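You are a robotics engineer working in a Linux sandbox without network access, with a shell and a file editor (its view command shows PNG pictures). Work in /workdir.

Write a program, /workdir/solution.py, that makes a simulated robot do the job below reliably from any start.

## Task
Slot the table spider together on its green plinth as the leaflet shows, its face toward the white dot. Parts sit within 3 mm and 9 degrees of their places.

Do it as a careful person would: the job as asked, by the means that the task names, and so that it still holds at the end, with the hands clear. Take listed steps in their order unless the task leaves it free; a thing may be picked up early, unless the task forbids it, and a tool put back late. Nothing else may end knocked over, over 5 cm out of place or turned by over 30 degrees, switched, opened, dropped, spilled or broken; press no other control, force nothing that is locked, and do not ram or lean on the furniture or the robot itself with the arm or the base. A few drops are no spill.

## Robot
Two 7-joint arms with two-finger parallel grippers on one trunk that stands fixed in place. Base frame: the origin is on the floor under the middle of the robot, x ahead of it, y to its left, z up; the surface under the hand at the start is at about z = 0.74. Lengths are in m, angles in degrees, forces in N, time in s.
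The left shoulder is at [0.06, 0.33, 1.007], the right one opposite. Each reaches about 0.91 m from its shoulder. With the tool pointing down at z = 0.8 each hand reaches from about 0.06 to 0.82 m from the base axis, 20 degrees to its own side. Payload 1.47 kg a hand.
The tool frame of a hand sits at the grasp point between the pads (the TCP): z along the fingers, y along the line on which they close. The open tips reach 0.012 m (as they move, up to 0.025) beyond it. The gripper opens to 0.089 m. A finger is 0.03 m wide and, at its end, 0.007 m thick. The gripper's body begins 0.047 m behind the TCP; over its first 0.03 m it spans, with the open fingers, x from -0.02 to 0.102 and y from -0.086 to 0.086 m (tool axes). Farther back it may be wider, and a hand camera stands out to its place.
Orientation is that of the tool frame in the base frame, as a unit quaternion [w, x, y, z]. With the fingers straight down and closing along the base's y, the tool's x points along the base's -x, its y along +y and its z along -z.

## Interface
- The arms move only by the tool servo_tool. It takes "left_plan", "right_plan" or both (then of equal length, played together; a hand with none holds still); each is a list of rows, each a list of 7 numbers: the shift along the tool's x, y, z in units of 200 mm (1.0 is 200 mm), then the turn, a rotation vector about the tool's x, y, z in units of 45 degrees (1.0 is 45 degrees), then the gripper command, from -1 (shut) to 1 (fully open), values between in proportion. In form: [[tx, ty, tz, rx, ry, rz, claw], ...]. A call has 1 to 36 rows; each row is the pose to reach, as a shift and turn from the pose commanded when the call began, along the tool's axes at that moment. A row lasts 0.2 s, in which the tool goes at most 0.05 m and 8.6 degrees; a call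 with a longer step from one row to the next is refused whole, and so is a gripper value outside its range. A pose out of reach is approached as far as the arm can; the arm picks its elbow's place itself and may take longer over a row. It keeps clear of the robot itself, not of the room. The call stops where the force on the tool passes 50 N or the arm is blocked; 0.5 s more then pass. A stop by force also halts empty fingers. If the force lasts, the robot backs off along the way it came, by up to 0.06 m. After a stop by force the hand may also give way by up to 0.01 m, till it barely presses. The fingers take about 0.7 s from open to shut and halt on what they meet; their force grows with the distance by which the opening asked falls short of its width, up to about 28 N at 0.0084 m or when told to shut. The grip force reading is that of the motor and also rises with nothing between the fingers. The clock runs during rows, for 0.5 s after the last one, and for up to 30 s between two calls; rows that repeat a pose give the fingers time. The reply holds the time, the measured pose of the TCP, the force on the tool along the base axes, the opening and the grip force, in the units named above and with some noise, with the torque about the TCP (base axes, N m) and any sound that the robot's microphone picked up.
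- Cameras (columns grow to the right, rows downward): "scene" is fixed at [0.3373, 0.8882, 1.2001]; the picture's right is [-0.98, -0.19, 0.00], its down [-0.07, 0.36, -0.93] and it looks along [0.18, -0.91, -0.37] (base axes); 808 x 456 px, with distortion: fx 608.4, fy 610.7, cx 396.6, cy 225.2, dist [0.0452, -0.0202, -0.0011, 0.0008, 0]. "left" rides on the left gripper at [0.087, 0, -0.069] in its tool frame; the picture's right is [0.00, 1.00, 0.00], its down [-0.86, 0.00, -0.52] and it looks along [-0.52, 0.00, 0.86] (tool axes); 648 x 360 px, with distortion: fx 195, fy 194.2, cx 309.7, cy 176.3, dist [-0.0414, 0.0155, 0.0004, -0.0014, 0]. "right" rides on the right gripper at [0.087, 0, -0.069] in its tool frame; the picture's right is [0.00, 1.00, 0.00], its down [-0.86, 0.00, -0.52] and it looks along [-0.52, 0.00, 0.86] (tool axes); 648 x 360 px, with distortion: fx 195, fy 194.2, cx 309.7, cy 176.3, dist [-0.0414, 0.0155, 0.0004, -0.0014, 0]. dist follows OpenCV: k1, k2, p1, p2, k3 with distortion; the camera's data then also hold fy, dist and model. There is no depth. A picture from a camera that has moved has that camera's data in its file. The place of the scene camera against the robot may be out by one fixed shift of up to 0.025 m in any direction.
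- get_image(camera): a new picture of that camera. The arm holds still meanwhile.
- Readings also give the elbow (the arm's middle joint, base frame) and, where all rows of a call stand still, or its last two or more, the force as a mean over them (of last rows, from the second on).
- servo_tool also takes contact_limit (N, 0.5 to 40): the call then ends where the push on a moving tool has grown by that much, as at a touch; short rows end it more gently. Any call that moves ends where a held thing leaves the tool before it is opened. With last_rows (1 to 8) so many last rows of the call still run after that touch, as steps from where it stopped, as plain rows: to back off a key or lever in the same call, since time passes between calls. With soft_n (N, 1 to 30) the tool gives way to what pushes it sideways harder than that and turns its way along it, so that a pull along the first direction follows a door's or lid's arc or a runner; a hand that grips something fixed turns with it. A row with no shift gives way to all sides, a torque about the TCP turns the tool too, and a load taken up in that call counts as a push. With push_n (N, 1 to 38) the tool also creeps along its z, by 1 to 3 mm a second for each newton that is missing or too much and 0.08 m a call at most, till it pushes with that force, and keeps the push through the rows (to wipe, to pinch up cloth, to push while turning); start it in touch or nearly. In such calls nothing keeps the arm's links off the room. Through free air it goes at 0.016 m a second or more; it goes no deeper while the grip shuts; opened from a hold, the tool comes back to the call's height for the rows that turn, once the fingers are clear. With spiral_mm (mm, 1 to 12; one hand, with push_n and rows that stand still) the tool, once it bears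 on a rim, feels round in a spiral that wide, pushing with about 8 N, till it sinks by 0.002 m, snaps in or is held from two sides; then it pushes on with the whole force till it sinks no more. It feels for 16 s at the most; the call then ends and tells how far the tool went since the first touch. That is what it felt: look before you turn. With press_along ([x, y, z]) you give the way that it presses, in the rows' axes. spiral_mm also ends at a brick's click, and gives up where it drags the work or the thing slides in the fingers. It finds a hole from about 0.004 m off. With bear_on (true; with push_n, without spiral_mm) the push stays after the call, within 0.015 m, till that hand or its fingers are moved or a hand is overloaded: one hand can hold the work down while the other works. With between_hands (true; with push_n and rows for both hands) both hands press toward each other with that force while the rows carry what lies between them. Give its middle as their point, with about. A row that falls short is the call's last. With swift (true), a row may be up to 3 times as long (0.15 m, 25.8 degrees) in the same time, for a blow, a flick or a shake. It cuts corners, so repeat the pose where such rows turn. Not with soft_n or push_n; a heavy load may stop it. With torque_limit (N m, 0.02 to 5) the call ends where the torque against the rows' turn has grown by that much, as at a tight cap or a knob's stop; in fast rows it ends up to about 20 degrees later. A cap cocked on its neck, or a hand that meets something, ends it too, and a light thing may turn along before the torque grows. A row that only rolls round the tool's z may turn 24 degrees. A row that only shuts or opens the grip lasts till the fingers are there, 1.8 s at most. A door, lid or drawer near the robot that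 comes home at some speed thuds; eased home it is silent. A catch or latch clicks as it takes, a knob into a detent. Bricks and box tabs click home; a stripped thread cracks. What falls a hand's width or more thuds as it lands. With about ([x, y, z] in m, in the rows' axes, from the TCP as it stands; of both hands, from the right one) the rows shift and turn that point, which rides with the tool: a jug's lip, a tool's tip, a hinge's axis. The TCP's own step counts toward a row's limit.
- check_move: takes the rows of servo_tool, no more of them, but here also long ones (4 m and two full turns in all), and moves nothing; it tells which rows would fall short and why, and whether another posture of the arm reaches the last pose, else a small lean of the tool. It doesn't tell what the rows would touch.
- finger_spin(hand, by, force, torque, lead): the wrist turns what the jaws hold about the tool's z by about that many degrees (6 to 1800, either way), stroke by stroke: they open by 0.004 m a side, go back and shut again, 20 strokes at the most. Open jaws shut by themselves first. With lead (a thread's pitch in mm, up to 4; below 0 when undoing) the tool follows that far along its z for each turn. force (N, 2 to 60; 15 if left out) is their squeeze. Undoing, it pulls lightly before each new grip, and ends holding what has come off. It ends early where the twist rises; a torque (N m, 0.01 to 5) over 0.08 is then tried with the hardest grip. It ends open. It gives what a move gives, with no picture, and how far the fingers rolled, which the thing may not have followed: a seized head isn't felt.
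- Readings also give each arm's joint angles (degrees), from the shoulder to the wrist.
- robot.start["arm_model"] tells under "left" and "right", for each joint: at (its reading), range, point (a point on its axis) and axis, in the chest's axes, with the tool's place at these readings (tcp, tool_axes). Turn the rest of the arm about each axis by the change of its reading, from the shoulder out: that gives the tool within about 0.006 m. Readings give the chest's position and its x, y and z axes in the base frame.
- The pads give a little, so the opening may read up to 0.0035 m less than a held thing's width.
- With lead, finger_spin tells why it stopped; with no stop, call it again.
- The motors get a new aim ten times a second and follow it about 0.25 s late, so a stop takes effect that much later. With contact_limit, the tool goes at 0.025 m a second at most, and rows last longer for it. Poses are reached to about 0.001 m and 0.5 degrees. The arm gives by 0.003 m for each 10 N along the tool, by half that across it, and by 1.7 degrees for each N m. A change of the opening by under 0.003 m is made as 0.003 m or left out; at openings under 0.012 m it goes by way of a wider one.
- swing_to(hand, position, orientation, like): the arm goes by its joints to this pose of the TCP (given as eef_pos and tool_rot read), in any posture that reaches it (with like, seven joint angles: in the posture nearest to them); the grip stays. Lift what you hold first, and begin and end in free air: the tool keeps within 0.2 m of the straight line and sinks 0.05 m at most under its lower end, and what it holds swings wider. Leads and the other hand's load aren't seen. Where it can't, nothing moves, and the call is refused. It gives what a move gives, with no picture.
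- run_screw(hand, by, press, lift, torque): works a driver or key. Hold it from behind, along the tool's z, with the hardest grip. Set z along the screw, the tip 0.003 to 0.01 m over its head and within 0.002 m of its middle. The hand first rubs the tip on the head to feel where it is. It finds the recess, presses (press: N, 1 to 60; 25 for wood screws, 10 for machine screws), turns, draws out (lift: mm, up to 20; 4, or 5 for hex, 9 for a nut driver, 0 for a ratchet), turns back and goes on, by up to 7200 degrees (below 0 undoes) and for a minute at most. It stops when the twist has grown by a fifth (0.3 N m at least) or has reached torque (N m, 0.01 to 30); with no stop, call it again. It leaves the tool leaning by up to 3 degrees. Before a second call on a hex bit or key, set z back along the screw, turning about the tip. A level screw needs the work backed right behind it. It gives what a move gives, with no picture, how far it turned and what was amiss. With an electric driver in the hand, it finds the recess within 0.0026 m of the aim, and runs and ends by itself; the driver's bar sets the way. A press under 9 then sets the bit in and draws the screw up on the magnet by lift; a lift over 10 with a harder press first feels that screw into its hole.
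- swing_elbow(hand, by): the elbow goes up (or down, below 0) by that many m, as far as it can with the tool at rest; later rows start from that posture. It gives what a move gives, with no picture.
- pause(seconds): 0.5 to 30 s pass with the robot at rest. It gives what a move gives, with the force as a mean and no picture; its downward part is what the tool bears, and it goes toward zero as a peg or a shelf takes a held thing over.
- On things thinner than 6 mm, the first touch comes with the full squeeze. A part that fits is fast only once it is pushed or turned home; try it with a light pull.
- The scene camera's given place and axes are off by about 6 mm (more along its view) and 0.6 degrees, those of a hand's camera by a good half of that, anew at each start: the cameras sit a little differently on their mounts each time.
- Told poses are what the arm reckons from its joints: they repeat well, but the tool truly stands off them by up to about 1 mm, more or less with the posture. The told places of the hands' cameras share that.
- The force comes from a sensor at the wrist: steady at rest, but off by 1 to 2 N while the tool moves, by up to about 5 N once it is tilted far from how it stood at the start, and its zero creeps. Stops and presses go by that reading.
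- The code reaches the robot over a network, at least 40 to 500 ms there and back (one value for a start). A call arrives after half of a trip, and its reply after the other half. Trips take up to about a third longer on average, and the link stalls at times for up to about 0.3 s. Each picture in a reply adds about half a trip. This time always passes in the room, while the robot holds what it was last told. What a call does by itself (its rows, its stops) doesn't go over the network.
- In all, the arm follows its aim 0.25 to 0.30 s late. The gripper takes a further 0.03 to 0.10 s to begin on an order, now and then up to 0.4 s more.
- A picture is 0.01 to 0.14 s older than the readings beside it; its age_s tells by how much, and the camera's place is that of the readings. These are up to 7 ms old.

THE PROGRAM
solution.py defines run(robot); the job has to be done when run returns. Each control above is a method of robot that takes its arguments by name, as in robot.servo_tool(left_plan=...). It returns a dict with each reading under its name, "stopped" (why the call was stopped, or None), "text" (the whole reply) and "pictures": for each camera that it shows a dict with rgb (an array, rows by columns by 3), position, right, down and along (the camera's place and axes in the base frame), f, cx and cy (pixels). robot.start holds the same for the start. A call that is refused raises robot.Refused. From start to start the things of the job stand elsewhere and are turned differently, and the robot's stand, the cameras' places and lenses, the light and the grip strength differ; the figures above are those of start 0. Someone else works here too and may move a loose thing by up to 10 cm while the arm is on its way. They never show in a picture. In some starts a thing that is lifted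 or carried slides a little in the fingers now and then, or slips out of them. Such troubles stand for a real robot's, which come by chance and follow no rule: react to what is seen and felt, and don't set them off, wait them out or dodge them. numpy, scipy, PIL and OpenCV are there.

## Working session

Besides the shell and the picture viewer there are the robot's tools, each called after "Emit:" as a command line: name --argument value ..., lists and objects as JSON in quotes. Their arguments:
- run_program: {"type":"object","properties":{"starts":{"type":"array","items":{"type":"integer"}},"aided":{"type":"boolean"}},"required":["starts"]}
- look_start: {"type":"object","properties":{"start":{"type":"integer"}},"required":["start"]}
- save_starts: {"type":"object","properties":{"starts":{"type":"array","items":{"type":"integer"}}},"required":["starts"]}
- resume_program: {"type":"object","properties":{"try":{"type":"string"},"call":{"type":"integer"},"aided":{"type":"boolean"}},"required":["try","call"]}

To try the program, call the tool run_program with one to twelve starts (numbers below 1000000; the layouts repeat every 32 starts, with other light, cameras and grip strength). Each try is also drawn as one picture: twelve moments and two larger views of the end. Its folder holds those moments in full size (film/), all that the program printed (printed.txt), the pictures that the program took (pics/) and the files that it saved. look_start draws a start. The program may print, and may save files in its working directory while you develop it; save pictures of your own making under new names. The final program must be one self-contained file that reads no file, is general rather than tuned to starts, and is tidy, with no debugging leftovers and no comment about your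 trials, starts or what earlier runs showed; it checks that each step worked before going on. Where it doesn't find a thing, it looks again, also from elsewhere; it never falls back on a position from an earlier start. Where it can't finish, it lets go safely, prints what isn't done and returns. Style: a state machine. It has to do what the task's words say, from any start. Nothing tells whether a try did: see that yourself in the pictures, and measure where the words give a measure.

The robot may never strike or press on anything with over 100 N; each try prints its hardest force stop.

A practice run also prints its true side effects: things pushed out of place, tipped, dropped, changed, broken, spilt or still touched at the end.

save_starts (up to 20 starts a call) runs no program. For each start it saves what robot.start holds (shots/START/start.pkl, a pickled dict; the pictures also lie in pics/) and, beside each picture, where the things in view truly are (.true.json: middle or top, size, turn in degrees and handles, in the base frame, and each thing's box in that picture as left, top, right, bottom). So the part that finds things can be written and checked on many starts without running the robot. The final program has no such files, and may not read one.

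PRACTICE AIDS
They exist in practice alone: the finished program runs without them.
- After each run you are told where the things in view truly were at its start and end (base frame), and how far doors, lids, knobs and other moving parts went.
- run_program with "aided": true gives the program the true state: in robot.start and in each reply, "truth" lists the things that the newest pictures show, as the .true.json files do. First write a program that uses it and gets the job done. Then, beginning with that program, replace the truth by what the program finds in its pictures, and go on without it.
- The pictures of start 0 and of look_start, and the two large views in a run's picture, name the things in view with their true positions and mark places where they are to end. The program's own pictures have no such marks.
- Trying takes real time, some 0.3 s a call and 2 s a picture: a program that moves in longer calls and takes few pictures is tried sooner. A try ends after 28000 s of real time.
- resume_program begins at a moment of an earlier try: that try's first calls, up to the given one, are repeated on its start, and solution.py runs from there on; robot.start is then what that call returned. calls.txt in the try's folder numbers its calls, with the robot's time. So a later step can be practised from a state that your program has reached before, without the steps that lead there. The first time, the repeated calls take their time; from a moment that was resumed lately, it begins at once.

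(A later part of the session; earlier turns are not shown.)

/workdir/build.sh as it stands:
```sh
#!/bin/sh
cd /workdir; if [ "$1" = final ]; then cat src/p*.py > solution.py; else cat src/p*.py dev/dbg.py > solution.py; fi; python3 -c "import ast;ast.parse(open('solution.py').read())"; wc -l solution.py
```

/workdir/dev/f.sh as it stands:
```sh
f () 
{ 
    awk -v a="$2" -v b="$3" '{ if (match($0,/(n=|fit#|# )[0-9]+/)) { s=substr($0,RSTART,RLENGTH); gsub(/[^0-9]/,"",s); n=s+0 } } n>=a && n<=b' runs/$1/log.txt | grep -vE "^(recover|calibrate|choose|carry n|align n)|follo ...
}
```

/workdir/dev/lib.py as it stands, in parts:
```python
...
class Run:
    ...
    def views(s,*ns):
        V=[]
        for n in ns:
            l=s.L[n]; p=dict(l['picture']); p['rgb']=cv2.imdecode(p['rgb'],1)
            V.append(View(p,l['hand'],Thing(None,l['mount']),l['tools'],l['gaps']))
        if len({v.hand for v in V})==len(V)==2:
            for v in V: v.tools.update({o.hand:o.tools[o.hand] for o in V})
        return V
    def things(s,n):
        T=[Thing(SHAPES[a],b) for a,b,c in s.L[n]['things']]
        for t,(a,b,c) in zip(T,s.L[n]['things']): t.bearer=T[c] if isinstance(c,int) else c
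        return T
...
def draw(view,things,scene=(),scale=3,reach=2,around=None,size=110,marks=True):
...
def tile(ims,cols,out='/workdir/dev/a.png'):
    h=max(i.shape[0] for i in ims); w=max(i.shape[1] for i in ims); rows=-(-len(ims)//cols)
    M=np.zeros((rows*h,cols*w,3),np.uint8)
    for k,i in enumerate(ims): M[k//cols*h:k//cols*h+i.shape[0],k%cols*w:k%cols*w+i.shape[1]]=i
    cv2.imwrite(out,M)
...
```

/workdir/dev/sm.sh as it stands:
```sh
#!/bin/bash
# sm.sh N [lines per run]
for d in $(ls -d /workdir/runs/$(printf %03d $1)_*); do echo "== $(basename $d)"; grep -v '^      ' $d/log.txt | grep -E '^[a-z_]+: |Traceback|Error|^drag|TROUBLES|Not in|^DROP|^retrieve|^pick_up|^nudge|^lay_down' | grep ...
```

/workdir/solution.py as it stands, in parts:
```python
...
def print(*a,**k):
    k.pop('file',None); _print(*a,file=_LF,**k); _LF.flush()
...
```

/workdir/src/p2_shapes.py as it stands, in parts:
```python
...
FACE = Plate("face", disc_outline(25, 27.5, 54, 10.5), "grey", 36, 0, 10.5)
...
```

Emit:
run_program --starts '[33,34,36,37,38,39,40,41,42,43]' --aided true

```text
start 33: the program ran to its end; ended at 814 s after 380 calls; force stops 0; side effects: none; picture: runs/030_start33/film.png
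truly, at the start (base frame, m): web plinth middle [0.642, 0.024, 0.747], turned -94.0 degrees; spider spine middle [0.664, -0.264, 0.78], turned -94.0 degrees; spider face middle [0.489, -0.257, 0.771], turned -94.0 degrees; short leg pair middle [0.468, 0.331, 0.786], turned -88.0 degrees; long leg pair middle [0.604, 0.296, 0.799], turned -88.0 degrees; long leg pair middle [0.684, 0.299, 0.799], turned -88.0 degrees; short leg pair middle [0.535, 0.254, 0.786], turned -88.0 degrees; small body disc middle [0.484, -0.337, 0.765], turned -94.0 degrees; medium body disc middle [0.495, -0.172, 0.773], turned -94.0 degrees; large body disc middle [0.57, -0.252, 0.78], turned -94.0 degrees; medium body disc middle [0.564, -0.347, 0.773], turned -94.0 degrees; small body disc middle [0.575, -0.167, 0.765], turned -94.0 degrees; leg rack middle [0.584, 0.295, 0.746], turned -88.0 degrees; disc rack middle [0.589, -0.258, 0.746], turned -94.0 degrees
truly, at the end (base frame, m): web plinth middle [0.644, 0.02, 0.747], turned -94.0 degrees; spider spine middle [0.645, 0.02, 0.78], turned -4.0 degrees; spider face middle [0.554, 0.026, 0.821], turned -94.0 degrees; short leg pair middle [0.574, 0.025, 0.796], turned -94.0 degrees; long leg pair middle [0.614, 0.022, 0.809], turned -94.0 degrees; long leg pair middle [0.594, 0.024, 0.809], turned -94.0 degrees; short leg pair middle [0.634, 0.021, 0.796], turned -94.0 degrees; small body disc middle [0.734, 0.014, 0.811], turned -94.0 degrees; medium body disc middle [0.714, 0.015, 0.817], turned -94.0 degrees; large body disc middle [0.694, 0.017, 0.822], turned -94.0 degrees; medium body disc middle [0.674, 0.018, 0.817], turned -94.0 degrees; small body disc middle [0.654, 0.019, 0.811], turned -94.0 degrees; leg rack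 middle [0.584, 0.295, 0.746], turned -88.0 degrees; disc rack middle [0.589, -0.258, 0.746], turned -94.0 degrees; red flat plug middle [0.69, -0.474, 0.745], turned -180.0 degrees; red round plug middle [0.73, -0.473, 0.746], turned -180.0 degrees
TROUBLES 1 seated 11

start 34: the program ran to its end; ended at 575 s after 331 calls; force stops 0; side effects: none; picture: runs/030_start34/film.png
truly, at the start (base frame, m): web plinth middle [0.577, 0.023, 0.747], turned -95.0 degrees; spider spine middle [0.638, -0.257, 0.78], turned -92.0 degrees; spider face middle [0.463, -0.256, 0.771], turned -92.0 degrees; short leg pair middle [0.426, 0.327, 0.786], turned -87.0 degrees; long leg pair middle [0.563, 0.295, 0.799], turned -87.0 degrees; long leg pair middle [0.643, 0.3, 0.799], turned -87.0 degrees; short leg pair middle [0.495, 0.251, 0.786], turned -87.0 degrees; small body disc middle [0.461, -0.336, 0.765], turned -92.0 degrees; medium body disc middle [0.466, -0.171, 0.773], turned -92.0 degrees; large body disc middle [0.543, -0.249, 0.78], turned -92.0 degrees; medium body disc middle [0.54, -0.344, 0.773], turned -92.0 degrees; small body disc middle [0.546, -0.164, 0.765], turned -92.0 degrees; disc rack middle [0.563, -0.255, 0.746], turned -92.0 degrees; leg rack middle [0.543, 0.294, 0.746], turned -87.0 degrees
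truly, at the end (base frame, m): web plinth middle [0.577, 0.02, 0.747], turned -95.0 degrees; spider spine middle [0.578, 0.02, 0.78], turned -5.0 degrees; spider face middle [0.488, 0.027, 0.821], turned -95.0 degrees; short leg pair middle [0.508, 0.026, 0.796], turned -95.0 degrees; long leg pair middle [0.548, 0.023, 0.809], turned -95.0 degrees; long leg pair middle [0.528, 0.024, 0.809], turned -95.0 degrees; short leg pair middle [0.568, 0.021, 0.796], turned -95.0 degrees; small body disc middle [0.667, 0.013, 0.811], turned -95.0 degrees; medium body disc middle [0.647, 0.015, 0.817], turned -95.0 degrees; large body disc middle [0.628, 0.016, 0.822], turned -95.0 degrees; medium body disc middle [0.608, 0.018, 0.817], turned -95.0 degrees; small body disc middle [0.588, 0.019, 0.811], turned -95.0 degrees; leg rack middle [0.543, 0.294, 0.746], turned -87.0 degrees; disc rack middle [0.563, -0.255, 0.746], turned -92.0 degrees; red flat plug middle [0.64, -0.474, 0.745], turned -180.0 degrees; red round plug middle [0.68, -0.474, 0.746], turned 180.0 degrees
TROUBLES 0 seated 11

start 36: the program ran to its end; ended at 1040 s after 481 calls; force stops 0; side effects: none; picture: runs/030_start36/film.png
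truly, at the start (base frame, m): web plinth middle [0.694, 0.038, 0.747], turned -87.0 degrees; spider spine middle [0.731, -0.225, 0.78], turned -88.0 degrees; spider face middle [0.556, -0.235, 0.771], turned -88.0 degrees; short leg pair middle [0.509, 0.372, 0.786], turned -86.0 degrees; long leg pair middle [0.647, 0.341, 0.799], turned -86.0 degrees; long leg pair middle [0.726, 0.346, 0.799], turned -86.0 degrees; short leg pair middle [0.579, 0.297, 0.786], turned -86.0 degrees; small body disc middle [0.558, -0.315, 0.765], turned -88.0 degrees; medium body disc middle [0.553, -0.15, 0.773], turned -88.0 degrees; large body disc middle [0.635, -0.223, 0.78], turned -88.0 degrees; medium body disc middle [0.638, -0.318, 0.773], turned -88.0 degrees; small body disc middle [0.633, -0.138, 0.765], turned -88.0 degrees; leg rack middle [0.627, 0.34, 0.746], turned -86.0 degrees; disc rack middle [0.656, -0.227, 0.746], turned -88.0 degrees
truly, at the end (base frame, m): web plinth middle [0.696, 0.038, 0.747], turned -88.0 degrees; spider spine middle [0.697, 0.038, 0.78], turned 2.0 degrees; spider face middle [0.606, 0.035, 0.821], turned 92.0 degrees; short leg pair middle [0.626, 0.036, 0.796], turned -88.0 degrees; long leg pair middle [0.666, 0.037, 0.809], turned -88.0 degrees; long leg pair middle [0.646, 0.036, 0.809], turned -88.0 degrees; short leg pair middle [0.686, 0.038, 0.796], turned -88.0 degrees; small body disc middle [0.786, 0.041, 0.811], turned -88.0 degrees; medium body disc middle [0.766, 0.041, 0.817], turned -88.0 degrees; large body disc middle [0.746, 0.04, 0.822], turned -88.0 degrees; medium body disc middle [0.726, 0.039, 0.817], turned -88.0 degrees; small body disc middle [0.706, 0.039, 0.811], turned -88.0 degrees; leg rack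 middle [0.627, 0.34, 0.746], turned -86.0 degrees; disc rack middle [0.656, -0.227, 0.746], turned -89.0 degrees; red flat plug middle [0.74, -0.424, 0.745], turned -180.0 degrees
TROUBLES 4 seated 11

start 37: the program ran to its end; ended at 906 s after 411 calls; force stops 0; side effects: none; picture: runs/030_start37/film.png
truly, at the start (base frame, m): web plinth middle [0.724, -0.085, 0.747], turned -95.0 degrees; spider spine middle [0.791, -0.376, 0.78], turned -93.0 degrees; spider face middle [0.616, -0.371, 0.771], turned -93.0 degrees; short leg pair middle [0.544, 0.235, 0.786], turned -89.0 degrees; long leg pair middle [0.68, 0.196, 0.799], turned -89.0 degrees; long leg pair middle [0.76, 0.197, 0.799], turned -89.0 degrees; short leg pair middle [0.61, 0.155, 0.786], turned -89.0 degrees; small body disc middle [0.611, -0.451, 0.765], turned -93.0 degrees; medium body disc middle [0.621, -0.286, 0.773], turned -93.0 degrees; large body disc middle [0.696, -0.366, 0.78], turned -93.0 degrees; medium body disc middle [0.691, -0.46, 0.773], turned -93.0 degrees; small body disc middle [0.701, -0.281, 0.765], turned -93.0 degrees; leg rack middle [0.66, 0.196, 0.746], turned -89.0 degrees
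truly, at the end (base frame, m): web plinth middle [0.731, -0.094, 0.747], turned -97.0 degrees; spider spine middle [0.731, -0.094, 0.78], turned -7.0 degrees; spider face middle [0.641, -0.084, 0.821], turned -97.0 degrees; short leg pair middle [0.661, -0.086, 0.796], turned 80.0 degrees; long leg pair middle [0.701, -0.09, 0.809], turned -96.0 degrees; long leg pair middle [0.681, -0.088, 0.809], turned -97.0 degrees; short leg pair middle [0.721, -0.093, 0.796], turned -97.0 degrees; small body disc middle [0.82, -0.104, 0.811], turned -97.0 degrees; medium body disc middle [0.8, -0.102, 0.817], turned -97.0 degrees; large body disc middle [0.78, -0.1, 0.822], turned -97.0 degrees; medium body disc middle [0.761, -0.097, 0.817], turned -97.0 degrees; small body disc middle [0.741, -0.095, 0.811], turned -97.0 degrees; disc rack middle [0.689, -0.371, 0.746], turned -93.0 degrees; leg rack middle [0.66, 0.196, 0.746], turned -89.0 degrees
TROUBLES 2 seated 11

start 38: the program ran to its end; ended at 746 s after 400 calls; force stops 0; side effects: none; picture: runs/030_start38/film.png
truly, at the start (base frame, m): web plinth middle [0.706, -0.086, 0.747], turned -88.0 degrees; spider spine middle [0.745, -0.375, 0.78], turned -94.0 degrees; spider face middle [0.57, -0.368, 0.771], turned -94.0 degrees; short leg pair middle [0.571, 0.229, 0.786], turned -93.0 degrees; long leg pair middle [0.704, 0.183, 0.799], turned -93.0 degrees; long leg pair middle [0.784, 0.179, 0.799], turned -93.0 degrees; short leg pair middle [0.632, 0.146, 0.786], turned -93.0 degrees; small body disc middle [0.564, -0.448, 0.765], turned -94.0 degrees; medium body disc middle [0.576, -0.283, 0.773], turned -94.0 degrees; large body disc middle [0.65, -0.363, 0.78],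 turned -94.0 degrees; medium body disc middle [0.644, -0.458, 0.773], turned -94.0 degrees; small body disc middle [0.656, -0.278, 0.765], turned -94.0 degrees
truly, at the end (base frame, m): web plinth middle [0.715, -0.102, 0.747], turned -93.0 degrees; spider spine middle [0.716, -0.101, 0.78], turned -3.0 degrees; spider face middle [0.625, -0.096, 0.821], turned -93.0 degrees; short leg pair middle [0.645, -0.097, 0.796], turned -94.0 degrees; long leg pair middle [0.685, -0.1, 0.809], turned -94.0 degrees; long leg pair middle [0.665, -0.098, 0.809], turned -94.0 degrees; short leg pair middle [0.705, -0.101, 0.796], turned -94.0 degrees; small body disc middle [0.805, -0.107, 0.811], turned -93.0 degrees; medium body disc middle [0.785, -0.106, 0.817], turned -93.0 degrees; large body disc middle [0.765, -0.105, 0.822], turned -93.0 degrees; medium body disc middle [0.745, -0.103, 0.817], turned 87.0 degrees; small body disc middle [0.725, -0.102, 0.811], turned -94.0 degrees; disc rack middle [0.669, -0.37, 0.746], turned -94.0 degrees; leg rack middle [0.662, 0.185, 0.746], turned -92.0 degrees
TROUBLES 1 seated 11

start 39: the program ran to its end; ended at 800 s after 403 calls; force stops 0; side effects: none; picture: runs/030_start39/film.png
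truly, at the start (base frame, m): web plinth middle [0.657, 0.071, 0.747], turned -91.0 degrees; spider spine middle [0.702, -0.207, 0.78], turned -90.0 degrees; spider face middle [0.527, -0.21, 0.771], turned -90.0 degrees; short leg pair middle [0.522, 0.383, 0.786], turned -91.0 degrees; long leg pair middle [0.657, 0.341, 0.799], turned -91.0 degrees; long leg pair middle [0.737, 0.34, 0.799], turned -91.0 degrees; short leg pair middle [0.586, 0.302, 0.786], turned -91.0 degrees; small body disc middle [0.527, -0.29, 0.765], turned -90.0 degrees; medium body disc middle [0.528, -0.125, 0.773], turned -90.0 degrees; large body disc middle [0.607, -0.201, 0.78], turned -90.0 degrees; medium body disc middle [0.607, -0.296, 0.773], turned -90.0 degrees; small body disc middle [0.608, -0.116, 0.765], turned -90.0 degrees; disc rack middle [0.627, -0.206, 0.746], turned -90.0 degrees; leg rack middle [0.637, 0.341, 0.746], turned -91.0 degrees
truly, at the end (base frame, m): web plinth middle [0.662, 0.058, 0.747], turned -94.0 degrees; spider spine middle [0.663, 0.058, 0.78], turned -4.0 degrees; spider face middle [0.573, 0.065, 0.821], turned 86.0 degrees; short leg pair middle [0.593, 0.063, 0.796], turned -96.0 degrees; long leg pair middle [0.633, 0.06, 0.809], turned -94.0 degrees; long leg pair middle [0.613, 0.062, 0.809], turned -95.0 degrees; short leg pair middle [0.653, 0.059, 0.796], turned -94.0 degrees; small body disc middle [0.752, 0.051, 0.811], turned -94.0 degrees; medium body disc middle [0.732, 0.052, 0.817], turned -94.0 degrees; large body disc middle [0.712, 0.054, 0.822], turned -94.0 degrees; medium body disc middle [0.693, 0.056, 0.817], turned -94.0 degrees; small body disc middle [0.673, 0.057, 0.811], turned -94.0 degrees; leg rack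 middle [0.637, 0.341, 0.746], turned -91.0 degrees; disc rack middle [0.627, -0.206, 0.746], turned -90.0 degrees; red flat plug middle [0.74, -0.424, 0.745], turned -180.0 degrees
TROUBLES 1 seated 11

start 40: the program ran to its end; ended at 702 s after 371 calls; force stops 0; side effects: none; picture: runs/030_start40/film.png
truly, at the start (base frame, m): web plinth middle [0.677, -0.151, 0.747], turned 83.0 degrees; spider spine middle [0.766, -0.424, 0.78], turned -88.0 degrees; spider face middle [0.592, -0.434, 0.771], turned -88.0 degrees; short leg pair middle [0.564, 0.165, 0.786], turned -89.0 degrees; long leg pair middle [0.7, 0.127, 0.799], turned -89.0 degrees; long leg pair middle [0.78, 0.129, 0.799], turned -89.0 degrees; short leg pair middle [0.631, 0.086, 0.786], turned -89.0 degrees; small body disc middle [0.594, -0.514, 0.765], turned -88.0 degrees; medium body disc middle [0.589, -0.349, 0.773], turned -88.0 degrees; large body disc middle [0.671, -0.422, 0.78], turned -88.0 degrees; medium body disc middle [0.674, -0.517, 0.773], turned -88.0 degrees; small body disc middle [0.669, -0.337, 0.765], turned -88.0 degrees; leg rack middle [0.68, 0.127, 0.746], turned -89.0 degrees
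truly, at the end (base frame, m): web plinth middle [0.675, -0.153, 0.747], turned 82.0 degrees; spider spine middle [0.674, -0.153, 0.78], turned 172.0 degrees; spider face middle [0.764, -0.166, 0.821], turned -98.0 degrees; short leg pair middle [0.744, -0.163, 0.796], turned -98.0 degrees; long leg pair middle [0.705, -0.157, 0.809], turned -98.0 degrees; long leg pair middle [0.724, -0.16, 0.809], turned -99.0 degrees; short leg pair middle [0.685, -0.154, 0.796], turned -98.0 degrees; small body disc middle [0.586, -0.141, 0.811], turned -98.0 degrees; medium body disc middle [0.605, -0.144, 0.817], turned -98.0 degrees; large body disc middle [0.625, -0.146, 0.822], turned -98.0 degrees; medium body disc middle [0.645, -0.149, 0.817], turned -98.0 degrees; small body disc middle [0.665, -0.152, 0.811], turned -98.0 degrees; disc rack middle [0.692, -0.426, 0.746], turned -88.0 degrees; leg rack middle [0.668, 0.127, 0.746], turned -89.0 degrees
TROUBLES 1 seated 11

start 41: the program ran to its end; ended at 723 s after 402 calls; force stops 0; side effects: none; picture: runs/030_start41/film.png
truly, at the start (base frame, m): web plinth middle [0.726, -0.08, 0.747], turned -84.0 degrees; spider spine middle [0.74, -0.369, 0.78], turned -91.0 degrees; spider face middle [0.565, -0.369, 0.771], turned -91.0 degrees; short leg pair middle [0.567, 0.237, 0.786], turned -91.0 degrees; long leg pair middle [0.702, 0.196, 0.799], turned -91.0 degrees; long leg pair middle [0.782, 0.195, 0.799], turned -91.0 degrees; short leg pair middle [0.631, 0.157, 0.786], turned -91.0 degrees; small body disc middle [0.563, -0.449, 0.765], turned -91.0 degrees; medium body disc middle [0.567, -0.284, 0.773], turned -91.0 degrees; large body disc middle [0.645, -0.361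, 0.78], turned -91.0 degrees; medium body disc middle [0.643, -0.456, 0.773], turned -91.0 degrees; small body disc middle [0.647, -0.276, 0.765], turned -91.0 degrees; leg rack middle [0.682, 0.196, 0.746], turned -91.0 degrees; disc rack middle [0.665, -0.366, 0.746], turned -91.0 degrees
truly, at the end (base frame, m): web plinth middle [0.733, -0.077, 0.747], turned -83.0 degrees; spider spine middle [0.734, -0.077, 0.78], turned 7.0 degrees; spider face middle [0.644, -0.088, 0.821], turned -83.0 degrees; short leg pair middle [0.664, -0.085, 0.796], turned 97.0 degrees; long leg pair middle [0.704, -0.08, 0.809], turned -83.0 degrees; long leg pair middle [0.684, -0.083, 0.809], turned -83.0 degrees; short leg pair middle [0.723, -0.078, 0.796], turned -83.0 degrees; small body disc middle [0.823, -0.066, 0.811], turned -83.0 degrees; medium body disc middle [0.803, -0.069, 0.817], turned -83.0 degrees; large body disc middle [0.783, -0.071, 0.822], turned -83.0 degrees; medium body disc middle [0.763, -0.073, 0.817], turned -83.0 degrees; small body disc middle [0.743, -0.076, 0.811], turned -83.0 degrees; disc rack middle [0.664, -0.366, 0.746], turned -91.0 degrees; leg rack middle [0.666, 0.197, 0.746], turned -90.0 degrees
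TROUBLES 1 seated 11

start 42: the program ran to its end; ended at 686 s after 377 calls; force stops 0; side effects: none; picture: runs/030_start42/film.png
truly, at the start (base frame, m): web plinth middle [0.652, 0.057, 0.747], turned 10.0 degrees; spider spine middle [0.76, -0.215, 0.78], turned -90.0 degrees; spider face middle [0.585, -0.22, 0.771], turned -90.0 degrees; short leg pair middle [0.576, 0.391, 0.786], turned -94.0 degrees; long leg pair middle [0.708, 0.341, 0.799], turned -94.0 degrees; long leg pair middle [0.788, 0.335, 0.799], turned -94.0 degrees; short leg pair middle [0.635, 0.306, 0.786], turned -94.0 degrees; small body disc middle [0.585, -0.3, 0.765], turned -90.0 degrees; medium body disc middle [0.585, -0.135, 0.773], turned -90.0 degrees; large body disc middle [0.665, -0.21, 0.78], turned -90.0 degrees; medium body disc middle [0.665, -0.305, 0.773], turned -90.0 degrees; small body disc middle [0.665, -0.125, 0.765], turned -90.0 degrees; disc rack middle [0.685, -0.215, 0.746], turned -90.0 degrees; leg rack middle [0.688, 0.342, 0.746], turned -94.0 degrees
truly, at the end (base frame, m): web plinth middle [0.65, 0.058, 0.747], turned 10.0 degrees; spider spine middle [0.65, 0.059, 0.78], turned 99.0 degrees; spider face middle [0.664, -0.031, 0.821], turned -170.0 degrees; short leg pair middle [0.661, -0.011, 0.796], turned -170.0 degrees; long leg pair middle [0.655, 0.029, 0.809], turned -171.0 degrees; long leg pair middle [0.658, 0.009, 0.809], turned -171.0 degrees; short leg pair middle [0.651, 0.048, 0.796], turned -170.0 degrees; small body disc middle [0.635, 0.147, 0.811], turned -170.0 degrees; medium body disc middle [0.638, 0.127, 0.817], turned -171.0 degrees; large body disc middle [0.641, 0.108, 0.822],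 turned -171.0 degrees; medium body disc middle [0.645, 0.088, 0.817], turned -171.0 degrees; leg rack middle [0.668, 0.343, 0.746], turned -94.0 degrees; disc rack middle [0.68, -0.215, 0.746], turned -90.0 degrees
TROUBLES 0 seated 11

start 43: the program ran to its end; ended at 661 s after 376 calls; force stops 0; side effects: none; picture: runs/030_start43/film.png
truly, at the start (base frame, m): web plinth middle [0.742, -0.094, 0.747], turned -83.0 degrees; spider spine middle [0.763, -0.375, 0.78], turned -90.0 degrees; spider face middle [0.588, -0.379, 0.771], turned -90.0 degrees; short leg pair middle [0.54, 0.232, 0.786], turned -90.0 degrees; long leg pair middle [0.676, 0.193, 0.799], turned -90.0 degrees; long leg pair middle [0.756, 0.193, 0.799], turned -90.0 degrees; short leg pair middle [0.606, 0.152, 0.786], turned -90.0 degrees; small body disc middle [0.588, -0.459, 0.765], turned -90.0 degrees; medium body disc middle [0.588, -0.294, 0.773], turned -90.0 degrees; large body disc middle [0.668, -0.369, 0.78], turned -90.0 degrees; medium body disc middle [0.668, -0.464, 0.773], turned -90.0 degrees; small body disc middle [0.668, -0.284, 0.765], turned -90.0 degrees; disc rack middle [0.688, -0.374, 0.746], turned -90.0 degrees; red flat plug middle [0.79, -0.574, 0.745], turned -180.0 degrees
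truly, at the end (base frame, m): web plinth middle [0.753, -0.095, 0.747], turned -84.0 degrees; spider spine middle [0.753, -0.095, 0.78], turned 6.0 degrees; spider face middle [0.663, -0.105, 0.821], turned -84.0 degrees; short leg pair middle [0.683, -0.103, 0.796], turned -84.0 degrees; long leg pair middle [0.723, -0.098, 0.809], turned -84.0 degrees; long leg pair middle [0.703, -0.101, 0.809], turned -83.0 degrees; short leg pair middle [0.743, -0.096, 0.796], turned -84.0 degrees; large body disc middle [0.802, -0.089, 0.822], turned -84.0 degrees; medium body disc middle [0.783, -0.092, 0.817], turned -84.0 degrees; small body disc middle [0.763, -0.094, 0.811], turned -84.0 degrees; disc rack middle [0.688, -0.374, 0.746], turned -90.0 degrees; leg rack middle [0.656, 0.193, 0.746], turned -90.0 degrees
TROUBLES 1 seated 11
```

```bash
cd /workdir; bash dev/sm.sh 30 | cut -c1-130; grep -h "Not in\|together\.$" runs/030_*/log.txt | sort | uniq -c; cd dev; cat > t3.py <<'EOF'
from lib import *
ims=[]
for k in '30:34','30:36','30:39','30:40':
    R=Run(k); ns=sorted(R.L)[-5:]
    for n in ns:
        v=R.views(n)[0]; T=R.things(n); f=[t for t in T if t.shape is FACE][0]
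        ims.append(draw(v,[f],T,scale=3,around=f,size=90,marks=False))
tile(ims,5)
EOF
python3 t3.py
```

```text
== 030_start33
carry: SLIP right row 4
retrieve n=195 small disc ('[574.5 -167.0 743.3 | 1.0 -1.2 -93.6]' true [0.575, -0.167, 0.765], -94.0, 0)]) 
pick_up n=195 small disc left w4.0 play 24 tilt 2 then carry 
TROUBLES 1 seated 11 cpu 69
== 030_start34
TROUBLES 0 seated 11 cpu 53
== 030_start36
carry: SLIP right row 9
retrieve n=42 spine ('[726.6 -238.9 754.7 | 90.0 -0.0 -76.8]' true [0.692, -0.249, 0.755], -76.0, 90)]) 
pick_up n=42 spine right w25.0 play 12 tilt 0 then hand_over 
carry: SLIP left row 9
retrieve n=286 long leg pair ('[641.5 326.3 755.6 | 90.0 0.0 -89.3]' true [0.586, 0.326, 0.755], -89.0, 90)]) 
pick_up n=286 long leg pair left w7.8 play 12 tilt 0 then hand_over 
pick_up: the long leg pair did not come along
retrieve n=306 long leg pair ('[641.3 326.2 755.6 | 90.0 0.0 -89.5]' true [0.586, 0.326, 0.755], -90.0, 90)]) 
pick_up n=306 long leg pair left w7.5 play 12 tilt 0 then hand_over 
carry: SLIP right row 14
retrieve n=420 face ('[533.4 -153.8 755.3 | -90.0 0.0 -88.3]' true [0.562, -0.154, 0.755], -89.0, 90)]) 
pick_up n=420 face left w50.5 play 12 tilt 0 then hand_over 
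TROUBLES 4 seated 11 cpu 108
== 030_start37
drag n=23 spine ('disc rack', ([-0.03, 0. , 0. ])) 
stand_spine: the spine stopped 8 mm over its seat
carry: SLIP left row 7
retrieve n=326 short leg pair ('[548.5 234.5 755.6 | -90.0 0.0 -90.8]' true [0.59, 0.235, 0.755], -91.0, 90)]) 
pick_up n=326 short leg pair left w7.8 play 12 tilt 0 then hand_over 
TROUBLES 2 seated 11 cpu 67
== 030_start38
carry: SLIP right row 4
retrieve n=165 medium disc ('[633.4 -456.1 755.0 | 90.0 0.0 -89.4]' true [0.604, -0.456, 0.755], -94.0, 90)]) 
pick_up n=165 medium disc right w59.9 play 12 tilt 0 then hand_over 
drag n=289 long leg pair ('leg rack', ([-0.03, 0. , 0. ])) 
TROUBLES 1 seated 11 cpu 72
== 030_start39
carry: SLIP right row 4
retrieve n=342 face ('[532.1 -212.4 755.1 | -90.0 -0.0 -49.7]' true [0.553, -0.195, 0.755], -50.0, 90)]) 
pick_up n=342 face right w50.1 play 12 tilt 0 then hand_over 
TROUBLES 1 seated 11 cpu 76
== 030_start40
carry: SLIP right row 7
retrieve n=156 medium disc ('[675.0 -518.5 743.1 | 0.7 -1.1 -88.8]' true [0.674, -0.517, 0.773], -88.0, 0)]) 
pick_up n=156 medium disc right w4.0 play 24 tilt 1 then carry 
drag n=260 long leg pair ('leg rack', ([-0.02, 0. , 0. ])) 
TROUBLES 1 seated 11 cpu 65
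== 030_start41
drag n=260 long leg pair ('leg rack', ([-0.02, 0. , 0. ])) 
carry: SLIP left row 5
retrieve n=317 short leg pair ('[554.9 232.1 755.2 | -90.0 0.0 -88.8]' true [0.597, 0.233, 0.755], -89.0, 90)]) 
pick_up n=317 short leg pair left w7.8 play 12 tilt 0 then hand_over 
TROUBLES 1 seated 11 cpu 69
== 030_start42
drag n=22 spine ('disc rack', ([-0.01, 0. , 0. ])) 
drag n=268 long leg pair ('leg rack', ([-0.03, 0. , 0. ])) 
TROUBLES 0 seated 11 cpu 58
== 030_start43
carry: the plinth is not where it was
TROUBLES 1 seated 11 cpu 60
     10 The spider is together.
```

View /workdir/dev/a.png

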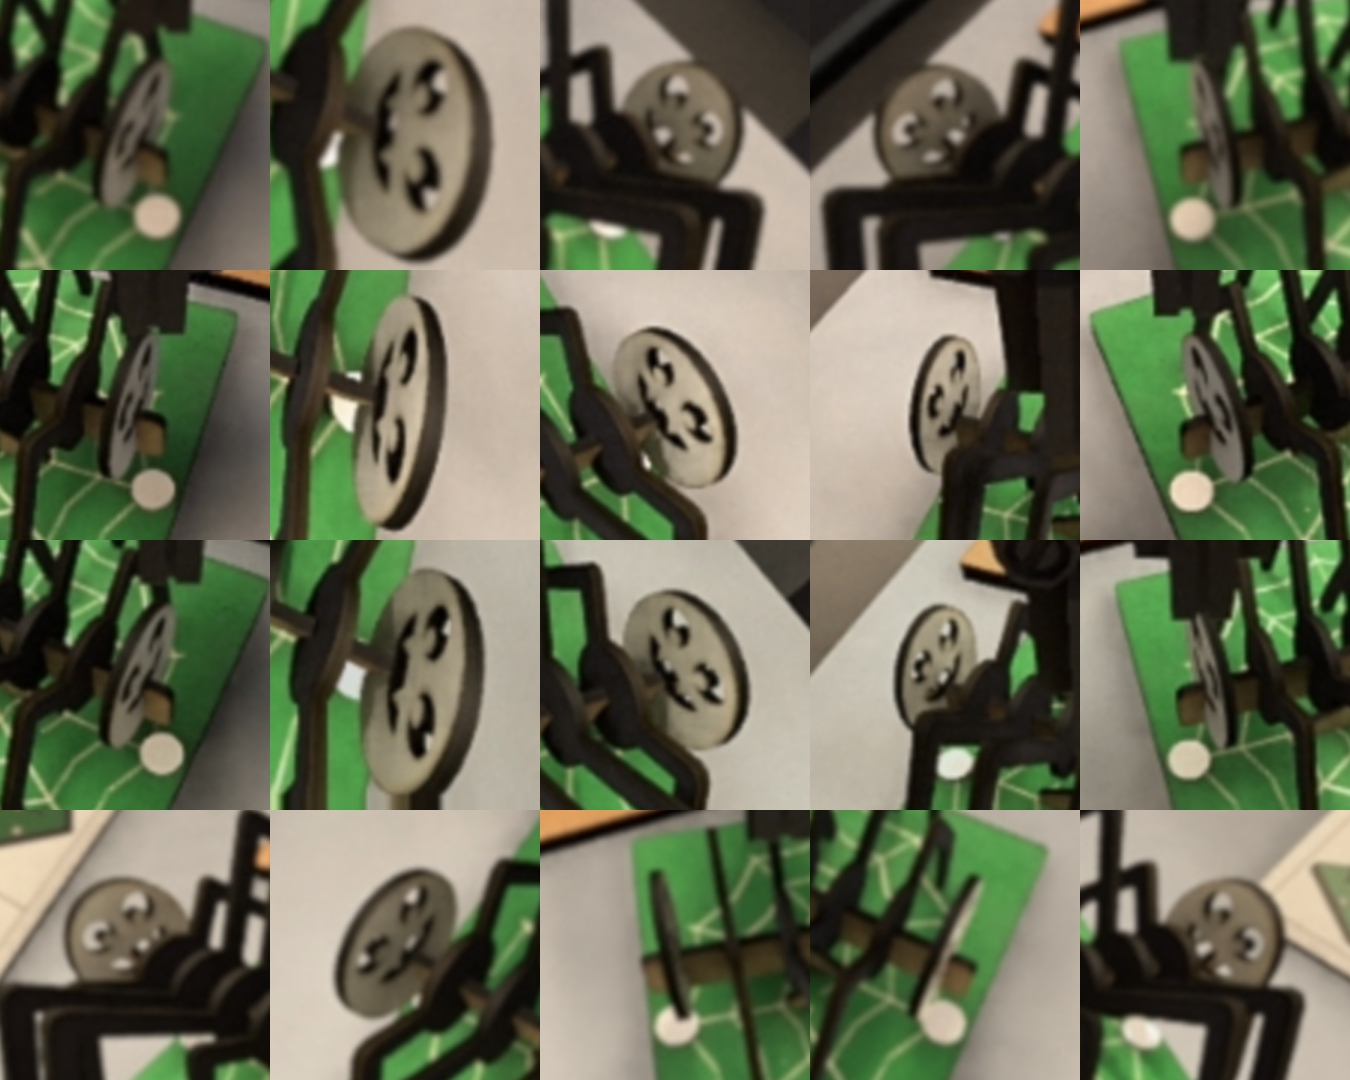

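```bash
cd /workdir; rm -rf dev/src_030; cp -r src dev/src_030; cat src/p2_shapes.py | cut -c1-170; ./build.sh final; python3 -m pyflakes solution.py 2>&1 | head; python3 - <<'EOF'
import ast,re,collections
s=open('/workdir/solution.py').read(); t=ast.parse(s)
names=set()
for n in ast.walk(t):
    if isinstance(n,(ast.FunctionDef,ast.ClassDef)): names.add(n.name)
    if isinstance(n,ast.Name) and isinstance(n.ctx,ast.Store): names.add(n.id)
    if isinstance(n,ast.Attribute) and isinstance(n.ctx,ast.Store): names.add(n.attr)
    if isinstance(n,ast.arg): names.add(n.arg)
print('used once:',[n for n in names if len(re.findall(r'\b'+n+r'\b',s))<2])
for f in ast.walk(t):
    if isinstance(f,ast.FunctionDef):
        st={n.id for n in ast.walk(f) if isinstance(n,ast.Name) and isinstance(n.ctx,ast.Store)}|{a.arg for a in f.args.args}
        ld={n.id for n in ast.walk(f) if isinstance(n,ast.Name) and isinstance(n.ctx,ast.Load)}
        if st-ld-{'_','self'}: print(f.name,st-ld-{'_','self'})
L=[len(l) for l in s.split('\n')]; print(collections.Counter(min(x//10*10,200) for x in L if x>=120))
EOF
```

```text
# ---------------------------------------------------------------------------------------------
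# The kit. A plate lies in its own x-z plane with its foot at z = 0; outlines are in mm.
# A board's frame is in the middle of its top. The plinth's x runs from the dot to the tail.
# ---------------------------------------------------------------------------------------------
THICK = 4.0 * MM
TABLE_Z = 0.74
TAB_DEPTH = 8.0 * MM
RACK_DEPTH = 9.0 * MM
NOTCH_FLOOR = 52.0 * MM       # above the plinth
SPINE_TOP = 64.0 * MM
FLIPS = (np.eye(4), turn("z", 180))
DARK_COLOURS = ("black", "purple")
DARK, BRIGHT, EITHER, PALE_LINE, DARK_LINE, COLOURED = range(6)    # how an edge looks, from the inside out


def arc(x, z, rx, rz, start, end):
    angles = np.radians(np.linspace(start, end, int(abs(end - start) / 6) + 2))
    return list(zip(x + rx * np.cos(angles), z + rz * np.sin(angles)))


def mirrored(right_half):
    return right_half + [(-x, z) for x, z in reversed(right_half)]


def slot_side(foot, top):
    return [(2.2, top), (2.2, foot + 3), (3.7, foot)]


def disc_outline(rx, rz, height, slot):
    middle = height - rz
    start = -np.degrees(np.arcsin(min(middle / rz, np.cos(4.0 / rx))))
    return [mirrored(slot_side(0, slot) + arc(0, middle, rx, rz, start, 89))]


def legs_outline(foot, ankle, knee, hip):
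    """Each joint is given by the point of the inner and of the outer edge."""
    inner, outer = zip(hip, knee, ankle, foot)
    angle = [np.degrees(np.arctan2(z - 59, x)) for x, z in hip]
    return [mirrored(slot_side(41.4, 51) + arc(0, 59, 18, 18, -77, angle[0]) + list(inner[1:])
                     + list(outer[:0:-1]) + arc(0, 59, 18, 18, angle[1], 89))]


def spine_outline():
    side = [(50, 8), (50, 16), (30, 27), (30, 47), (100, 47), (102.5, 49.5), (102.5, 69.5), (100, 72)]
    for x in (90, 70, 50, 30, 10):
        side += [(x + 3.7, 72), (x + 2.2, 69), (x + 2.2, 60), (x - 2.2, 60), (x - 2.2, 69), (x - 3.7, 72)]
    tabs = [(-41, 8), (-41, 1), (-40, 0), (-24, 0), (-23, 1), (-23, 8),
            (10, 8), (10, 1), (11, 0), (40.6, 0), (41.6, 1), (41.6, 8)]
    return [tabs + mirrored(side), arc(0, 28, 9, 9, 360, 6)]


def along_lines(starts, ends, spacing):
    """Evenly spaced points on line segments, and the segments' directions."""
    lengths = norm(ends - starts, axis=1)
    edges = np.r_[0, np.cumsum(lengths)]
    at = np.arange(spacing / 2, edges[-1], spacing)
    index = np.searchsorted(edges, at, side="right") - 1
    directions = unit(ends - starts)[index]
    return starts[index] + directions * (at - edges[index])[:, None], directions


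def clip_to_box(origins, rays, low, high):
    """The stretch of each ray, between 0 and 1, that lies in a box."""
    rays = np.where(np.abs(rays) < 1e-9, 1e-9, rays)
    a, b = (low - origins) / rays, (high - origins) / rays
    return np.maximum(np.minimum(a, b).max(1), 0), np.minimum(np.maximum(a, b).min(1), 1)


class Plate:
    """A flat part with dark cut edges."""
    CELL = 0.25 * MM

    def __init__(self, name, loops, colour, grip_height, mouth=0.0, slot_top=0.0):
        self.name, self.colour = name, colour
        self.face_look = COLOURED if colour in ("yellow", "orange") else BRIGHT
        self.grip_height, self.mouth, self.slot_top = grip_height * MM, mouth * MM, slot_top * MM
        self.loops = [np.array(loop, float) * MM for loop in loops]
        flat, ways = zip(*(along_lines(c, np.roll(c, -1, 0), 1.5 * MM) for c in self.loops))
        self.points = np.insert(np.vstack(flat), 1, 0, axis=1)
        self.ways = np.insert(np.vstack(ways), 1, 0, axis=1)
        self.normals = self.ways[:, ::-1] * (1, 0, -1)
        self.height = self.loops[0][:, 1].max()
        self.half_width = self.loops[0][:, 0].max()
        self.low = np.array([-self.half_width, -THICK / 2, 0]) - 2 * MM
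        self.high = np.array([self.half_width, THICK / 2, self.height]) + 2 * MM
        mask = np.zeros(np.ceil((self.high - self.low)[[2, 0]] / self.CELL).astype(int) + 1, np.uint8)
        cv2.fillPoly(mask, [np.round((c - self.low[[0, 2]]) / self.CELL).astype(np.int32) for c in self.loops], 1)
        self.depth = (cv2.distanceTransform(mask, cv2.DIST_L2, 3)
                      - cv2.distanceTransform(1 - mask, cv2.DIST_L2, 3)) * self.CELL
        rows, columns = np.nonzero(self.depth[::8, ::8] > 2 * MM)
        self.inside = np.c_[columns, 0 * rows, rows] * 8 * self.CELL + self.low * (1, 0, 1)
        self.middle = np.array([0, 0, self.height / 2])
        self.round = self.half_width < 0.6 * self.height

    def edges(self, eye, focal, lying):
        """Points, directions, outward directions and looks of the edges that face the eye. Lying in the light, only black is dark."""
        sight = eye - self.points
        facing = (sight * self.normals).sum(1) > 0
        across = np.array([0, 1.0 if eye[1] > 0 else -1.0, 0])
        half = across * THICK / 2
        sideways = np.broadcast_to(across, self.points.shape)
        width = THICK * focal * np.abs(unit(np.cross(sight, self.ways))[:, 1]) / norm(sight, axis=1)
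        if abs(eye[1]) < 2 * THICK:
            sets = [(facing, half, sideways, DARK), (facing, -half, -sideways, DARK)]
        elif self.colour == "black" or (self.colour in DARK_COLOURS and not lying):
            sets = [(~facing, half, self.normals, DARK), (facing, -half, self.normals, DARK)]
        else:
            wide, slim = facing & (width > 2.5), facing & (width < 1.0)
            sets = [(~facing, half, self.normals, EITHER), (slim, 0 * half, self.normals, EITHER),
                    (facing & ~wide & ~slim, 0 * half, self.normals, DARK_LINE),
                    (wide, half, self.normals, self.face_look), (wide, -half, self.normals, DARK)]
        parts = [(self.points[m] + at, self.ways[m], out[m], np.full(m.sum(), look)) for m, at, out, look in sets]
        return [np.concatenate(column) for column in zip(*parts)]

    def hides(self, points, eye, margin):
        """Which points the plate, grown by the margin, covers from the eye."""
        rays = eye - points
        slab = np.array([0, 2 * MM - margin, 0])
        start, end = clip_to_box(points, rays, self.low + slab, self.high - slab)
        hidden = np.zeros(len(points), bool)
        near = start < end
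        at = start[near, None] + (end - start)[near, None] * np.linspace(0, 1, 40)
        cells = ((points[near, None] + at[..., None] * rays[near, None] - self.low) / self.CELL).astype(int)
        hidden[near] = (self.depth[cells[..., 2], cells[..., 0]] > -margin).any(1)
        return hidden


class Board:
    """A rack or the plinth; slots lists each plate that it holds with that plate's place."""

    def __init__(self, name, size, colour, slots=(), lines=()):
        self.name, self.colour = name, colour
        self.half, self.thick = np.array(size[:2]) * MM / 2, size[2] * MM
        self.slots = [(plate, shift(x * MM, y * MM, -RACK_DEPTH)) for plate, x, y in slots]
        self.corners = np.array([(1, 1, 0), (-1, 1, 0), (-1, -1, 0), (1, -1, 0)]) * np.r_[self.half, 0]
        points, ways = along_lines(self.corners, np.roll(self.corners, -1, 0), 4 * MM)
        straight = (np.abs(points[:, :2]) < self.half - 6 * MM).any(1)
        self.points, self.ways = points[straight], ways[straight]
        self.lines = along_lines(*np.transpose(lines, (1, 0, 2)) * MM, 4 * MM) if len(lines) else None

    def edges(self, eye, focal, lying):
        normals = np.cross(self.ways, UP)
        sight = eye - self.points
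        width = self.thick * focal * (sight * normals).sum(1) / (sight ** 2).sum(1)
        clear = (width > 2) | (width < 0.3)
        parts = [(self.points[clear], self.ways[clear], normals[clear], np.where(width > 2, BRIGHT, COLOURED)[clear])]
        if self.lines:
            points, ways = self.lines
            parts.append((points, ways, np.cross(ways, UP), np.full(len(points), PALE_LINE)))
        return [np.concatenate(column) for column in zip(*parts)]

    def beyond(self, points):
        """How far outside the board's rim each point lies, seen from above."""
        return (np.abs(points[..., :2]) - self.half).max(-1)

    def hides(self, points, eye, margin):
        start, end = clip_to_box(points, eye - points, np.r_[-self.half, -self.thick], np.r_[self.half, 2 * margin])
        return start < end


def web_lines():
    def polar(radius, angle):
        return radius * np.cos(np.radians(angle)), radius * np.sin(np.radians(angle)), 0

    lines = []
    for angle in range(0, 360, 30):
        spans = ((55, 71), (77, 86)) if angle % 180 == 0 else ((16, 27), (33, 49), (55, 71), (77, 93))
        lines += [(polar(a, angle), polar(b, angle)) for a, b in spans]
    return lines


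SPINE = Plate("spine", spine_outline(), "wood", 52)
SMALL = Plate("small disc", disc_outline(21, 21, 41, 13), "yellow", 28, 0, 13)
MEDIUM = Plate("medium disc", disc_outline(30, 30, 59, 16.5), "orange", 40, 0, 16.5)
LARGE = Plate("large disc", disc_outline(37, 37, 73, 18.5), "purple", 55, 0, 18.5)
FACE = Plate("face", disc_outline(25, 27.5, 54, 10.5), "grey", 36, 0, 10.5)
SHORT = Plate("short leg pair", legs_outline([(58, 0), (66, 0)], [(49.3, 47.5), (56.7, 50.5)],
                                             [(31, 74.5), (32.5, 85)], [(17.6, 62.8), (13.2, 71.2)]), "black", 65, 41.4, 51)
LONG = Plate("long leg pair", legs_outline([(92, 0), (100, 0)], [(78.3, 61.5), (85.7, 64.5)],
                                           [(49.5, 100), (50, 111)], [(17, 64.9), (12, 72.4)]), "black", 65, 41.4, 51)
PLINTH = Board("plinth", (220, 220, 12), "green", lines=web_lines())
DISC_RACK = Board("disc rack", (260, 290, 13), "wood", [(SPINE, 0, 75), (LARGE, -5, -20), (FACE, 5, -100),
                                                    (MEDIUM, -80, -100), (MEDIUM, 90, -20),
                                                    (SMALL, -90, -20), (SMALL, 85, -100)])
LEG_RACK = Board("leg rack", (260, 290, 13), "wood", [(SHORT, 40, -50), (SHORT, -40, -115), (LONG, 0, 20), (LONG, 0, 100)])
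DOT = np.array([-97.0, 0, 2.0]) * MM

# The leaflet's steps after the spine: each part and its notch along the plinth's x.
LEAFLET = [(SMALL, 90), (MEDIUM, 70), (LARGE, 50), (MEDIUM, 30), (SMALL, 10),
           (SHORT, -10), (LONG, -30), (LONG, -50), (SHORT, -70), (FACE, -90)]


1914 solution.py
python3.13: No module named pyflakes
used once: []
edges {'lying'}
by_any_pinch {'seat'}
by_a_nudge {'seat'}
Counter({120: 46, 130: 19, 140: 9, 150: 4})
```

```bash
cd /workdir; . dev/f.sh; n=$(grep -B8 "plinth is not where" runs/030_start43/log.txt | grep -oE "(n=|fit#)[0-9]+" | tail -1 | tr -dc 0-9); f 030_start43 $((n-12)) $((n+12)) | cut -c1-150; echo ....; grep -A14 "^stand_spine n" runs/030_start37/log.txt | head -18 | sed -E 's/stopped in row ([0-9]+) \(.*\): /row \1 /; s/the force on the tool changed.*//; s/ +/ /g' | cut -c1-150; echo ....; f 030_start36 287 296 | cut -c1-150
```

```text
 fit#64 track r 0.67 plinth[-0.8 -1.9 -0.3 | 0.0 0.1 -0.4]
pick n=64 t=118.7 small disc right cost 0.0 
 fit#66 track r 0.92 disc :1.00/143 small:0.00/0 disc rack[0.8 0.3 -0.3 | 0.2 0.0 -0.1]
 fit#68 track r 0.94 disc :0.96/151 small:0.00/0 disc rack[0.0 -0.1 0.8 | -0.1 0.1 0.1]
 fit#70 track r 0.91 disc :1.00/121 large:0.00/0 mediu:0.17/36 small:0.00/0 disc rack[-0.1 0.2 -0.6 | 0.1 -0.4 -0.0]
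 fit#74 track r 0.48 spine:0.55/666 plinth[7.6 1.1 -0.1 | -0.0 0.1 0.0]
carry: the plinth is not where it was
survey n=74 t=139.4 small disc 
 fit#76 find l+r 0.94 plinth[1.1 -0.5 -0.6 | 0.0 0.1 0.3]
 fit#78 track r 0.95 plinth[0.2 0.1 0.2 | -0.0 -0.0 0.0]
measure n=80 t=146.8 small disc 
 fit#83 track r 0.95 plinth[-0.3 0.3 0.0 | -0.0 0.1 -0.0]
 fit#83 measure r+l 0.93 small:0.83/133 plinth[-0.0 0.0 -0.0 | 0.0 0.0 -0.0]  small disc[-0.1 0.0 0.0 | 0.2 0.0 0.0]
 fit#86 track r 0.94 plinth[0.0 -0.4 0.3 | -0.0 -0.1 0.0]
 fit#86 align r+l 0.83 small:0.83/128 small disc[0.1 -0.0 0.2 | 0.0 0.0 0.0]
....
stand_spine n=55 t=121.9 spine 
 HELD [19.3 0.4 76.4 | -180.0 0.2 0.0] [(array([ 0.7, 1.3, -1.5]), 15)]
 # 56 servo_tool right [ 703.2 -102. 828.2] [0.0, 0.0, 0.8] 0.0041 row 5 
 @ 56 [ 0.5 1.6 10.1] [14.7 -0. -0. ] F [-0. -0. 0.8]
 @ 57 [ 0. -1.3 9.6] [15. -0. 0.1] F [-0.16 1.69 2.4 ]
 @ 58 [ 0.1 -1.3 9. ] [-0.3 -0.2 0.2] F [-1.91 1.02 4.2 ]
 # 59 servo_tool right [704.9 -85.6 828.3] [1.1, 1.5, 0.7] 0.0041 row 8 
 @ 59 [ 1.1 -1.3 7.8] [-0.1 -0.4 0.3] F [0.95 1.6 0.7 ]
 @ 60 [-0.3 0.3 19.8] [-0.3 -0.3 0.2] F [ 0.11 -0.09 -0.3 ]
stand_spine: the spine stopped 8 mm over its seat
recover n=60 t=134.3 spine 
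calibrate n=61 t=142.0 spine 
choose n=61 t=142.0 
carry n=61 t=142.0 spine 
 fit#63 track r 0.99 plint:0.99/324 plinth[-1.2 1.3 -0.3 | -0.0 -0.1 -0.1]
--
stand_spine n=74 t=166.4 spine 
 HELD [17.6 0.4 77.9 | -180.0 -1.6 0.0] [(array([1.5, 0.8, 0.4]), 15)]
....
 fit#289 pick_up l 0.84 long :0.84/258 long leg pair[1.0 0.3 -0.2 | -0.1 -0.5 -0.1]
 # 290 servo_tool left [602.5 238.5 778.2] [0.1, 0.1, 0.6] 0.02 row 11 
 # 293 servo_tool left [602.5 238.5 797.3] [0.4, -0.1, 0.0] 0.0 row 6 the held thing left the tool; the commanded pose is now the measured one []
pick_up: the long leg pair did not come along
search n=296 t=593.3 long leg pair 
```

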